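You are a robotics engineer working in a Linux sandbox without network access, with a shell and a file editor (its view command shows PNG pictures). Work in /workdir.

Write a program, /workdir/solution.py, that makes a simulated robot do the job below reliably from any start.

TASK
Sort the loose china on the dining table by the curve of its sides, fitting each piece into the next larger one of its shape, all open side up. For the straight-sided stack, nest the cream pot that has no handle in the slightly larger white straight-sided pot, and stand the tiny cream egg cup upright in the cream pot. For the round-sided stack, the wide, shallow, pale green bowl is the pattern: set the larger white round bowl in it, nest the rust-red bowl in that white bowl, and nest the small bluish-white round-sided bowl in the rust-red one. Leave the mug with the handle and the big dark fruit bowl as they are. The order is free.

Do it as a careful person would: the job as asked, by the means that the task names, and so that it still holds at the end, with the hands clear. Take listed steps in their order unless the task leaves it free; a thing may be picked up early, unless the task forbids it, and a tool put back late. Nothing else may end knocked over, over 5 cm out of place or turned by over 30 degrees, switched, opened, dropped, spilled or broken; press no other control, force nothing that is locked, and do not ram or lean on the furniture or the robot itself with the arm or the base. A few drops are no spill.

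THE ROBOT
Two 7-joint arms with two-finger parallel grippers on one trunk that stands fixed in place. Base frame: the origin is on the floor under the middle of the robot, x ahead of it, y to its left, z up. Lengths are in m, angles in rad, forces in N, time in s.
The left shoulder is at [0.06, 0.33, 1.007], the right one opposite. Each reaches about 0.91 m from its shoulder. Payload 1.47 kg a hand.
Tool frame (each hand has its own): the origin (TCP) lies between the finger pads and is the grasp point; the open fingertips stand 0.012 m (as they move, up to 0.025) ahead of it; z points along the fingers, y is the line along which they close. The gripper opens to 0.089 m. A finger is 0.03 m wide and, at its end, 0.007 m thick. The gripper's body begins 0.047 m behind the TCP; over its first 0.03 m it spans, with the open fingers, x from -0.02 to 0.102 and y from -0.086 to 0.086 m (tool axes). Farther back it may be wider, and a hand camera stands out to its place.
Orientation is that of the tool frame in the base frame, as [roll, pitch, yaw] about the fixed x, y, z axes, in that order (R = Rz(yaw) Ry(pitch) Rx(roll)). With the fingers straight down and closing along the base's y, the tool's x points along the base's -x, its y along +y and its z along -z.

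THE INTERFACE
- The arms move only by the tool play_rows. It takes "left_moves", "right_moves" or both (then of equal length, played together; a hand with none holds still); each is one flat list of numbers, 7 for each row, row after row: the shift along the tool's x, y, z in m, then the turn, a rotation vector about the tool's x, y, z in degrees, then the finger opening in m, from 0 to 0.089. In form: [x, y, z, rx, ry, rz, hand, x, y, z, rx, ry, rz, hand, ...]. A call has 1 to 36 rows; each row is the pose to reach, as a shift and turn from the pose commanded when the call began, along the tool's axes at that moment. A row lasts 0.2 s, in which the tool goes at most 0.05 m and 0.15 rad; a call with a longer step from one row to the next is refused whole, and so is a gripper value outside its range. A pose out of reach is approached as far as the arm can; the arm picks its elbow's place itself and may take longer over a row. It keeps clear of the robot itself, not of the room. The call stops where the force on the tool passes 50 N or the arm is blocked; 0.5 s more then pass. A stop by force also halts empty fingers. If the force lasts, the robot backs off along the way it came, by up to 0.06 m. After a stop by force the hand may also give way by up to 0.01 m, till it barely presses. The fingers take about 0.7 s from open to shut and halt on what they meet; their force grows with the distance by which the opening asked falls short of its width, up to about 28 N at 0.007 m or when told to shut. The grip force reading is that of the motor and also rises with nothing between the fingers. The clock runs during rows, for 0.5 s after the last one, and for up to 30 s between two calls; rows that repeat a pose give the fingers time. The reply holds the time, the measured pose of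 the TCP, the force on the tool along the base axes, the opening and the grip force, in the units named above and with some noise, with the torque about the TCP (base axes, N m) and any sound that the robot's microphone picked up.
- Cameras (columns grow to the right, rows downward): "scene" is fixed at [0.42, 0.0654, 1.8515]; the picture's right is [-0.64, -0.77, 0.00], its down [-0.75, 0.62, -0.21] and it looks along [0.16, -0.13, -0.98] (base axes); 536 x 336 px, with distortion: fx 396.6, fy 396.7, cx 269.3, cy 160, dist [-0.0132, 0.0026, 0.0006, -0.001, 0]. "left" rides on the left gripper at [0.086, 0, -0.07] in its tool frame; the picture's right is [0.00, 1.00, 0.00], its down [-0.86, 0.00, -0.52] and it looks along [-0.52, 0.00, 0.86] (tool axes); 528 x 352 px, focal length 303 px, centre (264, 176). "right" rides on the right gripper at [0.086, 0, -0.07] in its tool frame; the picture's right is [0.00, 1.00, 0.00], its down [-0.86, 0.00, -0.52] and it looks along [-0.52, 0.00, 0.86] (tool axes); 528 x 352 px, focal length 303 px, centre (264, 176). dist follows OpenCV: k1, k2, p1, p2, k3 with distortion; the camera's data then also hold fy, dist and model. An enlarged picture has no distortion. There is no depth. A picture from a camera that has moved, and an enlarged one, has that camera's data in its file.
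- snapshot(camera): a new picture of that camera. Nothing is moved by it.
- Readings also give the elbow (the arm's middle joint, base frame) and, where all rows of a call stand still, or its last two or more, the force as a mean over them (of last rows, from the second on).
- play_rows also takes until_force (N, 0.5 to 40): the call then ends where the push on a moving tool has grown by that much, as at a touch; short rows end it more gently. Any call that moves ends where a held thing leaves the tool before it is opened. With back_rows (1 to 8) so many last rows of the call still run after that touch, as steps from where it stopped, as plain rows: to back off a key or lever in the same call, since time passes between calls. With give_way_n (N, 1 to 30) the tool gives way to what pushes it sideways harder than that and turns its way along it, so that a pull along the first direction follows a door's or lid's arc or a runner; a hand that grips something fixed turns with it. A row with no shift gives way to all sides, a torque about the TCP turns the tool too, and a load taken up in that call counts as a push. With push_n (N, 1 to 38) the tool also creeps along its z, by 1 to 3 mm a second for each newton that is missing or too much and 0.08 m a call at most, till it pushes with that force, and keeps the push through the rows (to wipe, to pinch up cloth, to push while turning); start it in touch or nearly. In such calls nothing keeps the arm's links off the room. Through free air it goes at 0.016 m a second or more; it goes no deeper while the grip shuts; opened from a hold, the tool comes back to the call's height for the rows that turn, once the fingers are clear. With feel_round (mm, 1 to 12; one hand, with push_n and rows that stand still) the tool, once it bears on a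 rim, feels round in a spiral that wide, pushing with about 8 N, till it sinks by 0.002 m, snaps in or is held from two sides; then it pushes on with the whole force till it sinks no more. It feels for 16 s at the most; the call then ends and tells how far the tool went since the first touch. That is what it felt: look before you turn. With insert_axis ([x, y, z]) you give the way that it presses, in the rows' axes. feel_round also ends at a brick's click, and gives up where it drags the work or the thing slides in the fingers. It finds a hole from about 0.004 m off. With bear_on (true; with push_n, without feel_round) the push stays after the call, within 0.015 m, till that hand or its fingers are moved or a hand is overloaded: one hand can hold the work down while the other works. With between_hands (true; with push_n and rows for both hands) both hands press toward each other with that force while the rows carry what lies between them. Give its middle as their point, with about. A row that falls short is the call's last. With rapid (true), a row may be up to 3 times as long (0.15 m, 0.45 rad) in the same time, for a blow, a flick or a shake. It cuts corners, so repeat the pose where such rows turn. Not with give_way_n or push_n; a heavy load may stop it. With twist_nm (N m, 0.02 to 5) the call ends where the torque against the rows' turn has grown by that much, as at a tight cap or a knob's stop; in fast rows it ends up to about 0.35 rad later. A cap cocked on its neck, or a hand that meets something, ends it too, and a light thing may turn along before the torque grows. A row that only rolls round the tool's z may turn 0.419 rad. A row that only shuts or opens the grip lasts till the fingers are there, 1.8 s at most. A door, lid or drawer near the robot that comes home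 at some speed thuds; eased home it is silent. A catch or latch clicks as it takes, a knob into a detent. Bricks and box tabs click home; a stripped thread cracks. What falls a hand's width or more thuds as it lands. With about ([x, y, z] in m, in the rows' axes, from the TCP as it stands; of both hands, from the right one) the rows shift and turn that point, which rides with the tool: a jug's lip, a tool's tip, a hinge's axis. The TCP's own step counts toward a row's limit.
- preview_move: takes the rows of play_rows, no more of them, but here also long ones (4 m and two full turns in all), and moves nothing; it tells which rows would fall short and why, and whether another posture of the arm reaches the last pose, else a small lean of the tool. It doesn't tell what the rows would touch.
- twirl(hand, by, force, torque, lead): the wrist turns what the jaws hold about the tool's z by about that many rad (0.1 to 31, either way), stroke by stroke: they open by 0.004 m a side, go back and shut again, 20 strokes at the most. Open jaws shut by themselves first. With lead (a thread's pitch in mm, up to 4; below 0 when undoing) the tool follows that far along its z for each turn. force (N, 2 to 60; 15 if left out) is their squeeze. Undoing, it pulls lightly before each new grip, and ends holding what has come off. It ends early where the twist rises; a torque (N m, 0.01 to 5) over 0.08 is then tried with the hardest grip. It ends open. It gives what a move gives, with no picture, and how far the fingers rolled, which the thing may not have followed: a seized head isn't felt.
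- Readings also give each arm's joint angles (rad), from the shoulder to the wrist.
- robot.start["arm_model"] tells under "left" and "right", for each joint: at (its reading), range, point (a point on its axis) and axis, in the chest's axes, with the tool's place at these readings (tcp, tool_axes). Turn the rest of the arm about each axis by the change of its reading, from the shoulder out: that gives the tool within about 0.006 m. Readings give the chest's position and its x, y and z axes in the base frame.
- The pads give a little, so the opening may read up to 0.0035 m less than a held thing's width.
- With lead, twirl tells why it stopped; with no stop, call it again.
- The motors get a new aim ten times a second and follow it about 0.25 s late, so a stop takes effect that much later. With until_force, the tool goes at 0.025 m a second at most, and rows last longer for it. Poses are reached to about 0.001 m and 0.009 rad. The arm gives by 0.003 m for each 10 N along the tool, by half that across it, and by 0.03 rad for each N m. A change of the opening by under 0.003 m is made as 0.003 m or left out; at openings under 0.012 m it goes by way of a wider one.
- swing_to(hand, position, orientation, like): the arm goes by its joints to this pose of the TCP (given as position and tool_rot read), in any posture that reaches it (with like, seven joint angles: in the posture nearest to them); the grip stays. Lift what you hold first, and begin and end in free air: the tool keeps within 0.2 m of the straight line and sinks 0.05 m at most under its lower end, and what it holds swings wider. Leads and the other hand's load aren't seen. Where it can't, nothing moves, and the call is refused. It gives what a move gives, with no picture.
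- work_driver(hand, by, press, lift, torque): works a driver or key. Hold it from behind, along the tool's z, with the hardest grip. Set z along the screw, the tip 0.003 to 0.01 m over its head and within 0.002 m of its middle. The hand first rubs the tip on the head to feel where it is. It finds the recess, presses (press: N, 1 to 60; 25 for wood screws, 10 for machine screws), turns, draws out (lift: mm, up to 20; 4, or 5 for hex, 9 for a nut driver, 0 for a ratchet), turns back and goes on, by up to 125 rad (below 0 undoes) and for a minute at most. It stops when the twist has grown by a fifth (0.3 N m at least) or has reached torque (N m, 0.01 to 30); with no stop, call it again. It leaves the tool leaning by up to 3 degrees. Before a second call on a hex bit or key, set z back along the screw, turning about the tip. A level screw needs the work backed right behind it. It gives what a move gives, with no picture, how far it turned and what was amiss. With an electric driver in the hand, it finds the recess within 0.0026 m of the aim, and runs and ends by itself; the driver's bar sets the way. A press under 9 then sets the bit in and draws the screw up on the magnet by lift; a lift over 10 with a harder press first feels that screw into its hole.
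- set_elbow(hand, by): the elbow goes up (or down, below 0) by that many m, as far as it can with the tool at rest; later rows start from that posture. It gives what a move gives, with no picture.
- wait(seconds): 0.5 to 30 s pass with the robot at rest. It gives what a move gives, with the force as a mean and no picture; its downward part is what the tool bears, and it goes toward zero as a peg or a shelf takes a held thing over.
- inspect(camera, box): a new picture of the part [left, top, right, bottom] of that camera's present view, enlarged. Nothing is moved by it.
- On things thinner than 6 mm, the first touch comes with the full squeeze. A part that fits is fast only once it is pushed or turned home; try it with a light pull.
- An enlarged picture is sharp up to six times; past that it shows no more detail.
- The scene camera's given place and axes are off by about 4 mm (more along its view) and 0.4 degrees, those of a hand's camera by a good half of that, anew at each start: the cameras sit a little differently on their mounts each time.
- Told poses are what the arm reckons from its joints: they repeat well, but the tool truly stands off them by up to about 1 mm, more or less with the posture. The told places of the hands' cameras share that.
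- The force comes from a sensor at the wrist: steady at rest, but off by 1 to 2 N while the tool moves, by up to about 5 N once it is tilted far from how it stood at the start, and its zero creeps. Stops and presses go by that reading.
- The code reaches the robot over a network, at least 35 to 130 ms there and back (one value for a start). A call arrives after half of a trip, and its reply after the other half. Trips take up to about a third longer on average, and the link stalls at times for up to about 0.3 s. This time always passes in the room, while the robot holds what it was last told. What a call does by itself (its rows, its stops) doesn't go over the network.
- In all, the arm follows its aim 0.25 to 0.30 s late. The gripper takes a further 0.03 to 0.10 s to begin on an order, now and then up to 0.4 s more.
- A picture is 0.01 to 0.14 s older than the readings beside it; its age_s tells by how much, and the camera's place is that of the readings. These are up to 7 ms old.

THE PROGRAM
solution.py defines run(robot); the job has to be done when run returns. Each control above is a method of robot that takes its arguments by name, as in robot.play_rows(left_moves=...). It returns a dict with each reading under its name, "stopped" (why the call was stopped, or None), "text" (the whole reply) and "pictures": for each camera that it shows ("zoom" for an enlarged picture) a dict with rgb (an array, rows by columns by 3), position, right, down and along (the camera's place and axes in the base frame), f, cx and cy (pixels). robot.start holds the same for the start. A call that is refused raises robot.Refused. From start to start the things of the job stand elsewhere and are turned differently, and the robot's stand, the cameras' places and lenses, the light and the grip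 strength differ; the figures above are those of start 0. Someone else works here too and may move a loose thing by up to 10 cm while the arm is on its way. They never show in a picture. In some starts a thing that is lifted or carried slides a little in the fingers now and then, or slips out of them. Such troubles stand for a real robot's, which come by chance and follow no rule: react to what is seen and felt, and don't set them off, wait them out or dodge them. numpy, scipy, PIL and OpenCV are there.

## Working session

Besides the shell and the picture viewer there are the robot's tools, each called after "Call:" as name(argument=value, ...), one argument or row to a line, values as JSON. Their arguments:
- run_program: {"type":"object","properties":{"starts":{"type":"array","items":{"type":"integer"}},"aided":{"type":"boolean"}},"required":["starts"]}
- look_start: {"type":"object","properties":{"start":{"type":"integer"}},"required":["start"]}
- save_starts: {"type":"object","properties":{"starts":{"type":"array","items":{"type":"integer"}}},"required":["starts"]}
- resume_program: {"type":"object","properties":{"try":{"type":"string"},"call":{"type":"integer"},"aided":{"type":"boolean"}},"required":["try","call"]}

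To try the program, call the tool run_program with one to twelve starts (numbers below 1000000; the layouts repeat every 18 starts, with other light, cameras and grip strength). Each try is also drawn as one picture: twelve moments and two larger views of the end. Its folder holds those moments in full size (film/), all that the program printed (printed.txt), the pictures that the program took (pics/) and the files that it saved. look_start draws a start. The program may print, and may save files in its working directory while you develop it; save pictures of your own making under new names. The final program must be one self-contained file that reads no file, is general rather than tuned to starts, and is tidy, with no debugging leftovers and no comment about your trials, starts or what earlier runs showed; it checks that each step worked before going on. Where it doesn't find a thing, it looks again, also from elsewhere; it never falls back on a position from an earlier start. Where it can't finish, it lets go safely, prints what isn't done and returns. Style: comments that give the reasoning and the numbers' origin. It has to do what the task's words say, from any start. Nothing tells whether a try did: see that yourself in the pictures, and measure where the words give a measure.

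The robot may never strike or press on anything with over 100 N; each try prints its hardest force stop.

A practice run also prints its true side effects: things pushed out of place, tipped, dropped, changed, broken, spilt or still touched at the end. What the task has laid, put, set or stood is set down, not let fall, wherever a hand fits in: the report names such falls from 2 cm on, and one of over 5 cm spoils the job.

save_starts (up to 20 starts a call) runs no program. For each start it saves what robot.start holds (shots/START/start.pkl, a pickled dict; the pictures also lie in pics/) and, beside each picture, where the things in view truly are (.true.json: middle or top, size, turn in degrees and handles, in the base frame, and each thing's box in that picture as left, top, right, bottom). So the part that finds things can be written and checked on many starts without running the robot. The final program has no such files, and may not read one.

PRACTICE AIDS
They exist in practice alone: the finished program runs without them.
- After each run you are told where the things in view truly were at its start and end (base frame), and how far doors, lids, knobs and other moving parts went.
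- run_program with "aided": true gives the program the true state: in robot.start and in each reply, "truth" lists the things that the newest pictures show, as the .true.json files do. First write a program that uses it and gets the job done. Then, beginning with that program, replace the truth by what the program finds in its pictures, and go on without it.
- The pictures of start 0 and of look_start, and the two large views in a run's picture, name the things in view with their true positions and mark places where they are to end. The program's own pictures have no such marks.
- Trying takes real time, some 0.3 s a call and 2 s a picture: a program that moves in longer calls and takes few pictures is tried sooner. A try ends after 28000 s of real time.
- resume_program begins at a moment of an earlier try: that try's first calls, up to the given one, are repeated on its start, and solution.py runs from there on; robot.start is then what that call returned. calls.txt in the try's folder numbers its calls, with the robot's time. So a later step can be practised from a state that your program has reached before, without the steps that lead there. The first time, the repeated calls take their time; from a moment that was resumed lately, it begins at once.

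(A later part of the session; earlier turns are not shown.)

```bash
cd /workdir && ls && wc -l src/*.py && cat build.sh && cat src/p1_things.py src/p2_see.py
```

```text
build.sh
dev
pics
runs
shots
solution.py
src
start0
  136 src/p1_things.py
  186 src/p2_see.py
   64 src/p3_find.py
   99 src/p4_survey.py
  192 src/p5_arm.py
  192 src/p6_plan.py
  246 src/p7_job.py
 1115 total
#!/bin/sh
cd /workdir; if [ "$1" = dev ]; then cat src/p*.py dev/wrap.py $2 > solution.py; else cat src/p*.py > solution.py; fi; python3 -m py_compile solution.py && rm -rf __pycache__; wc -l solution.py
"""Nests the loose china on the table into a straight-sided and a round-sided stack.

Every piece is known by the circle of its rim. The fixed camera finds the pieces; a hand's
camera measures each one again just before it is gripped, while it is held and after it is
let go. A piece is pinched by its wall, carried low and lowered by feel. Whatever does not go
as expected ends that attempt safely, and the next one is planned from a new look at the table.
"""
from copy import copy
from dataclasses import dataclass

import cv2
import numpy as np
from scipy.spatial.transform import Rotation

UP = np.array([0.0, 0.0, 1.0])
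TABLE = 0.76    # the dining table's height


class Trouble(Exception):
    """An attempt did not go as planned; the message says how."""


# ---------------------------------------------------------------------------- the china

@dataclass(frozen=True)
class Kind:
    """A piece of china. Sizes are measured off its outline from above and from the side."""
    name: str
    radius: float   # of the rim's outer edge
    height: float
    floor: float    # height of the inner floor, on which the next smaller piece stands
    base: float     # radius of that floor
    lean: float     # of the upper wall from the vertical, degrees
    depth: float    # how far down the wall the fingers pinch it
    aside: float    # how far off its host's middle it is set, to make room for the outer finger


EGG_CUP = Kind("egg cup", 0.024, 0.048, 0.005, 0.017, 4, 0.015, 0.003)
CREAM_POT = Kind("cream pot", 0.040, 0.055, 0.005, 0.031, 6, 0.012, 0.003)
WHITE_POT = Kind("white pot", 0.050, 0.060, 0.005, 0.039, 6, 0.012, 0)
SMALL_BOWL = Kind("small bluish-white bowl", 0.055, 0.046, 0.007, 0.022, 15, 0.013, 0.005)
RED_BOWL = Kind("rust-red bowl", 0.070, 0.061, 0.007, 0.028, 15, 0.016, 0)
WHITE_BOWL = Kind("white bowl", 0.075, 0.056, 0.007, 0.031, 18, 0.020, 0)
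GREEN_BOWL = Kind("pale green bowl", 0.105, 0.047, 0.007, 0.047, 30, 0.020, 0)
STACKS = ((WHITE_POT, CREAM_POT, EGG_CUP), (GREEN_BOWL, WHITE_BOWL, RED_BOWL, SMALL_BOWL))
KINDS = STACKS[0] + STACKS[1]
WALL = 0.0036       # thickness of every piece at its rim
BEVEL = 0.0015      # the rim's two edges lie this much under its crest


@dataclass(frozen=True)
class Piece:
    """Where a piece is: the middle of its rim and the way in which it opens."""
    kind: Kind
    centre: np.ndarray
    axis: np.ndarray

    @property
    def tilt(self):
        return np.degrees(np.arccos(np.clip(self.axis[2], -1, 1)))

    @property
    def foot(self):
        return self.centre - self.kind.height * self.axis

    def shifted(self, by):
        return Piece(self.kind, self.centre + by, self.axis)

    def seat(self, kind):
        """Where a piece of that kind is when it stands in the middle of this one."""
        return Piece(kind, self.foot + (self.kind.floor + kind.height) * self.axis, self.axis)

    def sits_in(self, host):
        """Whether it stands in the host, level and right down, as nearly as a picture tells."""
        seat = host.seat(self.kind).centre
        return (apart(self.centre, seat) < host.kind.radius - self.kind.radius + 0.003
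                and self.tilt < 9 and abs(self.centre[2] - seat[2]) < 0.008)

    @property
    def stands(self):
        """Whether it stands on the table, or on a napkin there."""
        return self.tilt < 9 and self.foot[2] < TABLE + 0.006

    def hull(self):
        """Points on the outside: round the rim, the belly and the foot."""
        kind, out = self.kind, spokes(self.axis, 24)[0]
        belly = kind.radius - kind.height / 2 * np.tan(np.radians(kind.lean))
        rings = ((0, kind.radius), (0.5, belly), (1, kind.base + WALL))
        return np.vstack([self.centre - share * kind.height * self.axis + radius * out
                          for share, radius in rings])

    def wall_distance(self, points):
        """How far points are from the wall, taken as a cone through the rim."""
        offset = points - self.centre
        height = offset @ self.axis
        radius = np.linalg.norm(offset - height[..., None] * self.axis, axis=-1)
        flat = np.stack([radius - self.kind.radius + WALL / 2, height], -1)
        lean = np.radians(self.kind.lean)
        down = np.array([-np.sin(lean), -np.cos(lean)])
        nearest = np.clip(flat @ down, 0, self.kind.height)[..., None] * down
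        return np.linalg.norm(flat - nearest, axis=-1) - WALL / 2


def standing(kind, point):
    """A piece that stands upright on the table at that place."""
    return Piece(kind, np.array([point[0], point[1], TABLE + kind.height]), UP)


def upright(piece, height):
    """The piece set level, with its rim at that height."""
    return Piece(piece.kind, np.r_[piece.centre[:2], height], UP)


def apart(first, second):
    """The horizontal distance between two points."""
    return np.linalg.norm((first - second)[..., :2], axis=-1)


def unit(v):
    return v / np.linalg.norm(v, axis=-1, keepdims=True)


def level(azimuth):
    """Horizontal unit vectors."""
    return np.stack([np.cos(azimuth), np.sin(azimuth), np.zeros_like(azimuth)], -1)


def spokes(axes, count):
    """For each axis: unit vectors from it to `count` points round it, and the tangents there."""
    axes = axes[..., None, :]
    first = unit(np.cross(axes, [0.6, 0.64, 0.48]))    # any direction that no axis takes
    second = np.cross(axes, first)
    angle = np.linspace(0, 2 * np.pi, count, endpoint=False)[:, None]
    return (np.cos(angle) * first + np.sin(angle) * second,
            np.cos(angle) * second - np.sin(angle) * first)


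# ---------------------------------------------------------------------------- pictures

class View:
    """A picture and its camera, whose place may be known better than it is told."""

    def __init__(self, picture, origin=None):
        self.origin = np.asarray(picture["position"] if origin is None else origin, float)
        self.axes = np.array([picture[k] for k in ("right", "down", "along")], float)
        self.focal = np.array([picture["f"], picture.get("fy", picture["f"])])
        self.middle = np.array([picture["cx"], picture["cy"]]) - 0.5   # as array indices
        self.dist = picture.get("dist")
        self.rgb = np.asarray(picture["rgb"], np.float32)
        smooth = cv2.GaussianBlur(self.rgb, (0, 0), 0.8)    # against the sensor's grain
        du, dv = (cv2.Sobel(smooth, -1, *order, scale=1 / 8) for order in ((1, 0), (0, 1)))
        # Gradient products over all three colours: cream on wood differs in hue alone.
        # The fourth layer is 1 where the picture counts, 0 where something stands in front.
        self.layers = np.dstack([(du * du).mean(2), (du * dv).mean(2), (dv * dv).mean(2),
                                 np.ones(self.rgb.shape[:2], np.float32)])
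        # Red over green is about 1.0 on white china, 1.2 on the wood and 1.8 on the red bowl.
        self.redness = np.clip(((smooth[..., 0] + 4) / (smooth[..., 1] + 4) - 1.15) / 0.25, 0, 1)

    def project(self, points):
        local = (points - self.origin) @ self.axes.T
        flat = local[..., :2] / np.maximum(local[..., 2:], 0.005)
        if self.dist is not None:
            k1, k2, p1, p2, k3 = self.dist
            x, y = flat[..., 0], flat[..., 1]
            r2 = x * x + y * y
            radial = 1 + r2 * (k1 + r2 * (k2 + r2 * k3))
            flat = np.stack([x * radial + 2 * p1 * x * y + p2 * (r2 + 2 * x * x),
                             y * radial + p1 * (r2 + 2 * y * y) + 2 * p2 * x * y], -1)
        return flat * self.focal + self.middle

    @staticmethod
    def sample(image, pixels):
        """The image's values at rows of pixels; 0 outside it."""
        grid = pixels.reshape(-1, pixels.shape[-2], 2).astype(np.float32)
        values = cv2.remap(image, grid, None, cv2.INTER_LINEAR)
        return values.reshape(pixels.shape[:-1] + image.shape[2:])

    def hide(self, points):
        """Leaves out what lies behind the convex body with these corners."""
        mask = np.zeros(self.rgb.shape[:2], np.uint8)
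        outline = cv2.convexHull(np.int32(np.clip(self.project(points), -4000, 4000)))
        cv2.fillConvexPoly(mask, outline, 1)
        self.layers[cv2.dilate(mask, np.ones((5, 5), np.uint8)) > 0] = 0

    def blurred(self, sigma):
        """The view with its edges spread out, so that a rough guess already scores."""
        view = copy(self)
        view.layers = cv2.GaussianBlur(self.layers, (0, 0), sigma)
        return view

    def edge(self, pixels, direction):
        """How surely (0 to 1) an edge runs through the pixels that way, and if they count."""
        uu, uv, vv, counts = np.moveaxis(self.sample(self.layers, pixels), -1, 0)
        a, b = direction[..., 0], direction[..., 1]
        along = np.sqrt(np.maximum(uu * a * a + 2 * uv * a * b + vv * b * b, 0))
        across = np.sqrt(np.maximum(uu + vv - along * along, 0))
        # 6 grey levels a pixel is about three times what the wood's grain gives.
        return np.maximum(across - along, 0) / (across + 6), counts

    def rim_score(self, kind, centres, axes, count=72):
        """How well rims at these places match the picture, and what share of each is in view."""
        out, tangent = spokes(axes, count)
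        centres, axes = centres[..., None, :], axes[..., None, :]
        outer = centres + kind.radius * out - BEVEL * axes
        pixels = self.project(outer)
        direction = unit(self.project(outer + 1e-4 * tangent) - pixels + 1e-9)
        score, counts = self.edge(pixels, direction)
        # The crest and the inner edge are fainter, but they tell which edge is the outer one.
        crest, inner = self.project(outer - WALL / 2 * out + BEVEL * axes), self.project(outer - WALL * out)
        fainter = np.maximum(self.edge(crest, direction)[0], self.edge(inner, direction)[0])
        score = (0.55 * score + 0.45 * fainter) * counts
        if kind is RED_BOWL:    # nested, it has a much brighter rim 5 mm outside its own
            score *= 0.35 + 0.8 * self.sample(self.redness, crest)
        seen = counts.mean(-1)
        return score.mean(-1) / np.maximum(seen, 0.25), seen    # a short arc proves little


def best_fit(score, start, spread, rounds=14, count=160):
    """Climbs from `start` to the parameters with the best score (cross-entropy method)."""
    random = np.random.default_rng(0)
    mean, cov = np.array(start, float), np.diag(np.square(spread))
    best = (-np.inf, mean)
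    for _ in range(rounds):
        trials = random.multivariate_normal(mean, cov, count, method="eigh")
        trials[0] = best[1]
        scores = score(trials)
        order = np.argsort(-scores)[:count // 8]
        best = (scores[order[0]], trials[order[0]])
        steps = trials[order] - mean
        mean, cov = trials[order].mean(0), 0.3 * cov + 0.7 * steps.T @ steps / len(steps)
    return best


def fit_rim(view, guess, sideways, lengthways, tilt):
    """The piece near `guess` that fits the picture best, its score and its share in view.

    The three spreads say how far off the guess may well be: across its axis and along it (m)
    and in tilt (degrees). They are the width of the search and of a mild pull toward the guess.
    """
    kind = guess.kind
    frame = np.vstack([spokes(guess.axis, 4)[0][:2], guess.axis])
    spread = np.array([sideways, sideways, lengthways, np.radians(tilt), np.radians(tilt)])

    def place(q):
        return guess.centre + q[..., :3] @ frame, unit(guess.axis + q[..., 3:] @ frame[:2])

    def score(q, count=72):
        return view.rim_score(kind, *place(q), count)[0] - 0.006 * np.square(q / spread).sum(-1)

    # An edge is only about 3 pixels wide, so seeds come from a grid of half that pitch.
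    pitch = 1.5 * np.linalg.norm(guess.centre - view.origin) / view.focal[0]
    pitch = max(pitch, sideways / 10)
    steps = np.arange(-2.2 * sideways, 2.2 * sideways + pitch / 2, pitch)
    heights = lengthways * np.array([-1.0, 0.0, 1.0] if lengthways > 0.002 else [0.0])
    grid = np.stack(np.meshgrid(steps, steps, heights, [0.0], [0.0]), -1).reshape(-1, 5)
    scores, fits = score(grid, 36), []
    for _ in range(3):
        seed = grid[np.argmax(scores)]
        fits.append(best_fit(score, seed, np.r_[[1.5 * pitch] * 2, 0.6 * spread[2:]]))
        scores[np.linalg.norm(grid[:, :2] - seed[:2], axis=1) < 3 * pitch] = -1
    piece = Piece(kind, *place(max(fits, key=lambda fit: fit[0])[1]))
    return (piece, *view.rim_score(kind, piece.centre, piece.axis))


def search_rim(views, kind, centres, axes):
    """The piece that fits all the views best, sought from many rough guesses, and its score."""
    def score(views, q, count=48):
        return np.mean([view.rim_score(kind, q[:, :3], unit(q[:, 3:]), count)[0] for view in views], 0)

    def climb(views, start, reach):
        return best_fit(lambda q: score(views, q), start, [reach] * 3 + [reach / kind.radius] * 3, 10)

    coarse = [view.blurred(3) for view in views]
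    guesses = np.hstack([centres, axes])
    scores = np.hstack([score(coarse, guesses[first:first + 5000], 20)
                        for first in range(0, len(guesses), 5000)])
    rough = []
    for _ in range(12):
        seed = guesses[np.argmax(scores)]
        rough.append(climb(coarse, seed, 0.004))
        scores[np.linalg.norm((guesses - seed) * np.repeat([1, kind.radius], 3), axis=1) < 0.01] = -1
    rough.sort(key=lambda fit: -fit[0])
    value, q = max((climb(views, q, 0.0015) for _, q in rough[:6]), key=lambda fit: fit[0])
    return Piece(kind, q[:3], unit(q[3:])), value


# Straight stretches of a wide-open finger's outline as its own camera sees them, in the tool
# frame with y counted from the pad: the tip, the plate's back, the pad's far side and its end.
# Each has the direction that leads off the finger.
FINGER_OUTLINE = np.array([
    [(0.0151, 0.0020, 0.0109), (0.0151, 0.0069, 0.0109), (0, 0, 1)],
    [(0.0151, 0.0079, 0.0094), (0.0151, 0.0079, 0.0019), (0, 1, 0)],
    [(-0.0151, 0.0006, 0.0084), (-0.0151, 0.0006, -0.0106), (0, -1, 0)],
    [(0.0121, 0.0006, 0.0114), (-0.0121, 0.0006, 0.0114), (0, -1, 0)]])


def camera_mount(picture, position, rotation, opening):
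    """Where a hand's camera truly sits in the tool frame, judged by the wide-open fingers."""
    view = View(picture)
    grey = cv2.GaussianBlur(view.rgb.mean(2), (0, 0), 1.0)
    points, normals = [], []
    for mirror in ([1, 1, 1], [1, -1, 1]):
        for first, last, off in FINGER_OUTLINE:
            line = position + (np.linspace(first, last, 8) + [0, opening / 2, 0]) * mirror @ rotation.T
            pixels = view.project(line)
            normal = unit((pixels[-1] - pixels[0])[::-1] * [1, -1])
            outside = view.project(line[0] + 0.001 * rotation @ (off * mirror)) - pixels[0]
            points.extend(line)
            normals.extend([normal * np.sign(normal @ outside)] * len(line))
    points, normals = np.array(points), 1.2 * np.array(normals)

    def contrast(shifts):
        pixels = view.project(points - (shifts @ rotation.T)[:, None])
        rise = view.sample(grey, pixels + normals) - view.sample(grey, pixels - normals)
        return np.sqrt(np.maximum(rise, 0)).mean(1)

    steps = np.arange(-0.008, 0.0081, 0.0008)   # the mounts scatter by 2 mm; four times that
    grid = np.stack(np.meshgrid(steps, steps, steps), -1).reshape(-1, 3)
    value, shift = best_fit(contrast, grid[np.argmax(contrast(grid))], [0.0006] * 3)
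    told = (view.origin - position) @ rotation
    return told + shift if value > 5 else told      # dark fingers on a light ground give 7 to 10
```

```bash
cd /workdir && cat src/p3_find.py src/p4_survey.py src/p5_arm.py
```

```text
class TopView:
    """The fixed camera's picture, redrawn as a map of the level plane at one height."""
    PITCH = 0.0025                  # about one pixel of that camera on the table
    CORNER = np.array([0.25, -0.9])  # with SIZE: all that either arm can reach ahead
    SIZE = (360, 720)

    def __init__(self, view, height):
        self.view, self.height = view, height
        cells = np.stack(np.meshgrid(*map(np.arange, self.SIZE), indexing="ij"), -1)
        self.points = np.dstack([self.CORNER + cells * self.PITCH, np.full(self.SIZE, height)])
        self.pixels = view.project(self.points)
        self.rgb = view.sample(view.rgb, self.pixels)

    def rings(self, kinds, count=32):
        """For each kind, the places that look most like a rim of its size, with their scores."""
        totals = {kind: 0.0 for kind in kinds}
        for angle in np.linspace(0, np.pi, count // 2, endpoint=False):
            ahead = self.view.project(self.points + 1e-4 * level(angle + np.pi / 2))
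            edges = self.view.edge(self.pixels, unit(ahead - self.pixels))[0].astype(np.float32)
            for kind in kinds:
                for side in (1, -1):
                    # At this scale the rim's edges merge; the inner is the stronger on pots.
                    pair = []
                    for radius in (kind.radius, kind.radius - WALL):
                        dx, dy = side * radius / self.PITCH * level(angle)[:2]
                        pair.append(cv2.warpAffine(edges, np.array([[1, 0, -dy], [0, 1, -dx]]),
                                                   self.SIZE[::-1]))
                    totals[kind] = totals[kind] + (np.maximum(*pair) + np.add(*pair) / 2) / 2 / count
        found = {}
        for kind, total in totals.items():
            peaks = np.argwhere((total == cv2.dilate(total, np.ones((9, 9)))) & (total > 0.2))
            peaks = sorted(map(tuple, peaks), key=lambda peak: -total[peak])[:15]
            found[kind] = [(total[peak], self.points[peak]) for peak in peaks]
        return found


def along_ray(view, point, height):
    """The point at that height which the camera sees in the same place."""
    ray = point - view.origin
    return view.origin + ray * (height - view.origin[2]) / ray[..., 2:]


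def tone(rgb):
    """Brightness, redness (over green) and blueness (over green) as logarithms."""
    r, g, b = np.moveaxis(np.log(np.asarray(rgb) + 4), -1, 0)
    return np.stack([g, r - g, b - g], -1)


def tones(view, piece):
    """The tone of a piece's inner wall and of its floor."""
    kind, out = piece.kind, spokes(piece.axis, 24)[0]
    # The wall is read on the half that faces the camera, 6 and 12 mm under the rim.
    facing = out[np.argsort(out @ (view.origin - piece.centre))[:12]]
    wall = [piece.centre - depth * piece.axis
            + (kind.radius - WALL - depth * np.tan(np.radians(kind.lean))) * facing
            for depth in (0.006, 0.012)]
    # On a slanting view the near wall hides part of the floor, so look a little farther.
    middle = piece.foot + kind.floor * piece.axis
    middle = 0.7 * middle + 0.3 * along_ray(view, piece.centre, middle[2])
    floor = [middle + kind.base * share * out for share in (0.2, 0.4)]
    return np.array([tone(np.median(view.sample(view.rgb, view.project(np.vstack(part))), 0))
                     for part in (wall, floor)])



# ---------------------------------------------------------------------------- the survey

# Tones of the inner wall and the floor relative to the wood, which cancels light and colour cast.
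TONES = {WHITE_POT: [[0.05, -0.12, 0.21], [-0.20, -0.14, 0.23]],
         CREAM_POT: [[0.10, -0.05, 0.05], [-0.53, -0.01, -0.01]],
         EGG_CUP: [[-0.31, -0.02, 0.01], [-1.04, -0.01, -0.01]],
         GREEN_BOWL: [[-0.08, -0.21, 0.12], [0.11, -0.20, 0.13]],
         WHITE_BOWL: [[0.26, -0.10, 0.17], [0.25, -0.10, 0.16]],
         RED_BOWL: [[-0.66, 0.53, -0.14], [-0.70, 0.47, -0.05]],
         SMALL_BOWL: [[0.11, -0.14, 0.23], [0.13, -0.14, 0.23]]}
TONE_SCATTER = np.array([[0.12, 0.04, 0.04], [0.16, 0.04, 0.04]])


class Survey:
    """What one picture of the table shows: the pieces that are open to view, and bare wood."""

    def __init__(self, robot, camera, view, heights):
        """`heights` has the kinds to look for, with the heights at which their rims should be."""
        self.view = view
        top = TopView(view, TABLE + 0.053)
        ahead = (abs(top.points[..., 0] - 0.75) < 0.2) & (abs(top.points[..., 1]) < 0.35)
        self.wood = tone(np.median(top.rgb[ahead & top.rgb.any(2)], 0))
        zooms, rated = [], []
        for kind, rings in top.rings(list(heights)).items():
            guesses = [(score, Piece(kind, along_ray(view, point, heights[kind]), UP))
                       for score, point in rings]
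            guesses = sorted(((score - self.off_tone(guess), guess) for score, guess in guesses),
                             key=lambda pair: -pair[0])
            for value, guess in guesses[:3]:
                if value < 0.3:
                    break
                zoom = next((z for place, z in zooms if apart(place, guess.centre) < 0.03), None)
                if zoom is None:
                    zoom = self.enlarge(robot, camera, guess)
                    zooms.append((guess.centre, zoom))
                piece, score, _ = fit_rim(zoom, guess, 0.003, 0.002, 1)
                rated.append((score - self.off_tone(piece), piece))
        self.pieces = {}
        for value, piece in sorted(rated, key=lambda pair: -pair[0]):
            taken = any(apart(piece.centre, other.centre) < max(piece.kind.radius, other.kind.radius)
                        for other in self.pieces.values())
            if value > 0.3 and piece.kind not in self.pieces and not taken:
                self.pieces[piece.kind] = piece

    def off_tone(self, piece):
        """What a piece's colour takes off its rim's score."""
        miss = tones(self.view, piece) - self.wood - TONES[piece.kind]
        return 0.04 * np.linalg.norm(miss / TONE_SCATTER)

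    def enlarge(self, robot, camera, piece):
        """A view of the piece with a margin, at about 0.5 mm a pixel for the small ones."""
        scale = self.view.focal[0] / np.linalg.norm(piece.centre - self.view.origin)
        half = scale * max(0.085, piece.kind.radius + 0.03) * np.array([1.6, 1])
        middle, size = self.view.project(piece.centre), self.view.rgb.shape[1::-1]
        box = np.r_[np.maximum(middle - half, 0), np.minimum(middle + half, size)]
        picture = robot.inspect(camera=camera, box=[int(side) for side in box])["pictures"]["zoom"]
        return View(picture, self.view.origin)

    def bare(self, points):
        """Whether the camera sees wood through these points, so that nothing can be at them."""
        seen = tone(self.view.sample(self.view.rgb, self.view.project(points))) - self.wood
        return (abs(seen[..., 0] + 0.15) < 0.5) & (abs(seen[..., 1:]) < 0.1).all(-1)


class Table:
    """What is known of the table and of the china on it."""

    def __init__(self):
        self.pieces = {}        # each as it was last seen
        self.survey = None      # the fixed camera's last
        self.front = np.inf     # the top reaches at least this near the robot: a piece stood there

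    def take(self, survey):
        self.survey = survey
        self.pieces.update(survey.pieces)

    def note(self, piece):
        """Takes in a piece that a hand's camera has measured."""
        survey = self.survey
        rough = survey.pieces.pop(piece.kind, None)
        if rough and apart(rough.centre, piece.centre) < 0.03 and piece.tilt < 5:
            # The fixed camera errs by up to 2 cm, but by much the same all over the table.
            error = (piece.centre - rough.centre) * [1, 1, 0]
            survey.view.origin = survey.view.origin + error
            survey.pieces = {kind: other.shifted(error) for kind, other in survey.pieces.items()}
            self.take(survey)
        self.pieces[piece.kind] = piece
        self.front = min(self.front, piece.foot[0] - piece.kind.base)

    def others(self, kind):
        return [piece for piece in self.pieces.values() if piece.kind is not kind]

    def cluttered(self, points):
        """Whether something other than the china may be at these points."""
        china = [apart(along_ray(self.survey.view, points, piece.centre[2]), piece.centre)
                 < piece.kind.radius + 0.02 for piece in self.pieces.values()]
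        return ~(self.survey.bare(points) | np.any(china, 0))


# ---------------------------------------------------------------------------- the arms

WIDE = 0.089    # the gripper's full opening
TIP = 0.024     # nearly shut fingertips stand this far ahead of the TCP


@dataclass(frozen=True)
class Pose:
    """The TCP's position and the tool's axes (as columns) in the base frame."""
    position: np.ndarray
    rotation: np.ndarray

    @property
    def heading(self):
        """The azimuth of the side on which the hand's camera stands out."""
        return np.arctan2(self.rotation[1, 0], self.rotation[0, 0])

    def shifted(self, by):
        return Pose(self.position + by, self.rotation)

    def place(self, points):
        """Points of the tool frame in the base frame."""
        return self.position + points @ self.rotation.T

    def carrying(self, held):
        """A piece of the tool frame in the base frame."""
        return Piece(held.kind, self.place(held.centre), self.rotation @ held.axis)

    def holding(self, piece):
        """A piece of the base frame in the tool frame."""
        return Piece(piece.kind, (piece.centre - self.position) @ self.rotation,
                     piece.axis @ self.rotation)


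def leaning(heading, lean=0.0):
    """Tool axes with the camera toward `heading` and the fingers leaning that way from plumb."""
    return Rotation.from_euler("xyz", [np.pi, -lean, heading]).as_matrix()


def blend(start, goal, shares, about):
    """Poses between two others, with the tool-frame point `about` on a straight line.

    The heading never passes the robot's own side, where the last joint has its stop.
    """
    ends = [Rotation.from_matrix(leaning(p.heading).T @ p.rotation) for p in (start, goal)]
    turn = (ends[0].inv() * ends[1]).as_rotvec()
    poses = []
    for share in shares:
        rotation = (leaning(start.heading + share * (goal.heading - start.heading))
                    @ (ends[0] * Rotation.from_rotvec(share * turn)).as_matrix())
        point = (1 - share) * start.place(about) + share * goal.place(about)
        poses.append(Pose(point - rotation @ about, rotation))
    return poses


def finger_corners(opening, side):
    """The corners of one finger (tool frame): 7 mm thick at its tip, 20 mm at the knuckle."""
    tip = np.interp(opening, [0.035, 0.05, 0.07, WIDE], [TIP, 0.022, 0.018, 0.012])
    outline = ((0, tip), (0.008, tip), (0, tip - 0.045), (0.02, tip - 0.045))
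    return np.array([(x, side * (opening / 2 + y), z) for x in (-0.016, 0.016) for y, z in outline])


class Arm:
    """One arm with its gripper and camera."""

    def __init__(self, robot, name):
        self.robot, self.name = robot, name
        self.sign = 1 if name == "left" else -1
        self.shoulder = np.array([0.06, self.sign * 0.33, 1.007])
        self.reply = robot.start
        self.asked = WIDE
        self.parked = False
        self.mount = camera_mount(robot.start["pictures"][name], self.pose.position,
                                  self.pose.rotation, self.reading("opening"))

    def reading(self, what):
        return self.reply[f"{self.name}_{what}"]

    @property
    def pose(self):
        return Pose(np.array(self.reading("position")),
                    Rotation.from_euler("xyz", self.reading("tool_rot")).as_matrix())

    @property
    def holds(self):
        """Whether a wall is between the shut fingers: it reads 4 mm or more, air reads 0."""
        return (self.asked == 0 and self.reading("opening") > 0.002
                and self.reading("finger_force") > 5)

    def bearing(self, point):
        return np.arctan2(*(point - self.shoulder)[1::-1])

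    def strain(self, pose):
        """How awkward a pose is for the arm: 0 if easy, about 1 near a limit, inf beyond it.

        The lengths come from robot.start["arm_model"]. The wrist lies 0.247 m behind the TCP
        and 0.076 m off the tool's axis, toward the shoulder. The upper arm is 0.298 m long, and
        the forearm 0.351 m, with its axis 0.22 rad under the line from the elbow to the wrist.
        """
        along = pose.rotation[:, 2]
        way = pose.position - 0.247 * along - self.shoulder
        way -= 0.076 * unit(way - (way @ along) * along)
        span = np.linalg.norm(way)
        if not 0.2 < span < 0.64:
            return np.inf
        dip = np.arccos((span ** 2 + 0.351 ** 2 - 0.298 ** 2) / (2 * span * 0.351)) + 0.22
        bend = np.arccos(along @ way / span) - dip
        if bend < 0.2:      # past straight, the wrist flips over and the arm loses its reach
            return np.inf
        return max(0, span - 0.6) / 0.04 + max(0, 0.5 - bend) / 0.3

    def look(self):
        """A new picture from the hand's camera, with the fingers left out."""
        pose = self.pose
        picture = self.robot.snapshot(camera=self.name)["pictures"][self.name]
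        view = View(picture, pose.place(self.mount))
        for side in (1, -1):
            view.hide(pose.place(finger_corners(self.reading("opening"), side)))
        return view

    def rows(self, poses):
        """The poses as the robot's rows. These count from the measured pose, not the commanded
        one, which takes out the arm's sag under a load."""
        start, rows = self.pose, []
        for pose in poses:
            turn = Rotation.from_matrix(start.rotation.T @ pose.rotation)
            rows += [*(pose.position - start.position) @ start.rotation,
                     *turn.as_rotvec(degrees=True), self.asked]
        return {f"{self.name}_moves": [float(number) for number in rows]}

    def can_pass(self, stations):
        """Whether the joints can take the tool from here through all these poses."""
        poses = blend(self.pose, stations[0], np.linspace(0.2, 0.8, 4), np.zeros(3)) + stations
        return "fall short" not in self.robot.preview_move(**self.rows(poses))["text"]

    def follow(self, poses, **options):
        """Goes through the poses, one a row. Returns why it was stopped, if it was."""
        self.parked = False
        for first in range(0, len(poses), 24):      # 24 rows make less than half a turn
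            part = poses[first:first + 24]
            self.reply = self.robot.play_rows(**self.rows(part), **options)
            if self.reply["stopped"]:
                return self.reply["stopped"]
            if np.linalg.norm(self.pose.position - part[-1].position) > 0.008:
                raise Trouble(f"the {self.name} arm falls short of its aim")
        return None

    def line(self, goal, step, about=np.zeros(3)):
        """The rows of a straight move, each at most `step` m and 0.12 rad long."""
        probes = blend(self.pose, goal, np.linspace(0, 1, 9), about)
        need = max(max(np.linalg.norm(b.position - a.position) / step,
                       Rotation.from_matrix(a.rotation.T @ b.rotation).magnitude() / 0.12)
                   for a, b in zip(probes, probes[1:]))
        count = max(1, int(np.ceil(8 * need)))
        return blend(self.pose, goal, np.arange(1, count + 1) / count, about)

    def go(self, poses):
        """A move through free air."""
        stopped = self.follow(poses)
        if stopped:
            raise Trouble(f"the {self.name} arm was {stopped}")

    def move(self, goal, opening=None, step=0.035):
        if opening is not None:
            self.asked = opening
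        self.go(self.line(goal, step))

    def feel(self, goal, force):
        """A slow move that ends at a touch. Returns whether something stopped it."""
        return self.follow(self.line(goal, 0.004), until_force=force) is not None

    def grip(self, opening):
        self.asked = opening
        self.reply = self.robot.play_rows(**{f"{self.name}_moves": [0, 0, 0, 0, 0, 0, opening]})

    def park(self):
        """Goes beside the table, out of the fixed camera's way and the other arm's.

        The swing also sets the posture. With the elbow out and the second joint positive, the
        arm can stretch to any part of the table without its first joint meeting a stop.
        """
        if not self.parked:
            position = np.array([0.38, self.sign * 0.58, 1.03])
            turn = Rotation.from_matrix(leaning(self.bearing(position)))
            self.reply = self.robot.swing_to(
                hand=self.name, position=position.tolist(), orientation=turn.as_euler("xyz").tolist(),
                like=[-2.2, 0.5, 1.6, 2.0, -0.5, 1.3, 0.2])
            if self.reply["stopped"]:
                raise Trouble(f"the {self.name} arm was stopped: {self.reply['stopped']}")
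            self.parked = True
```

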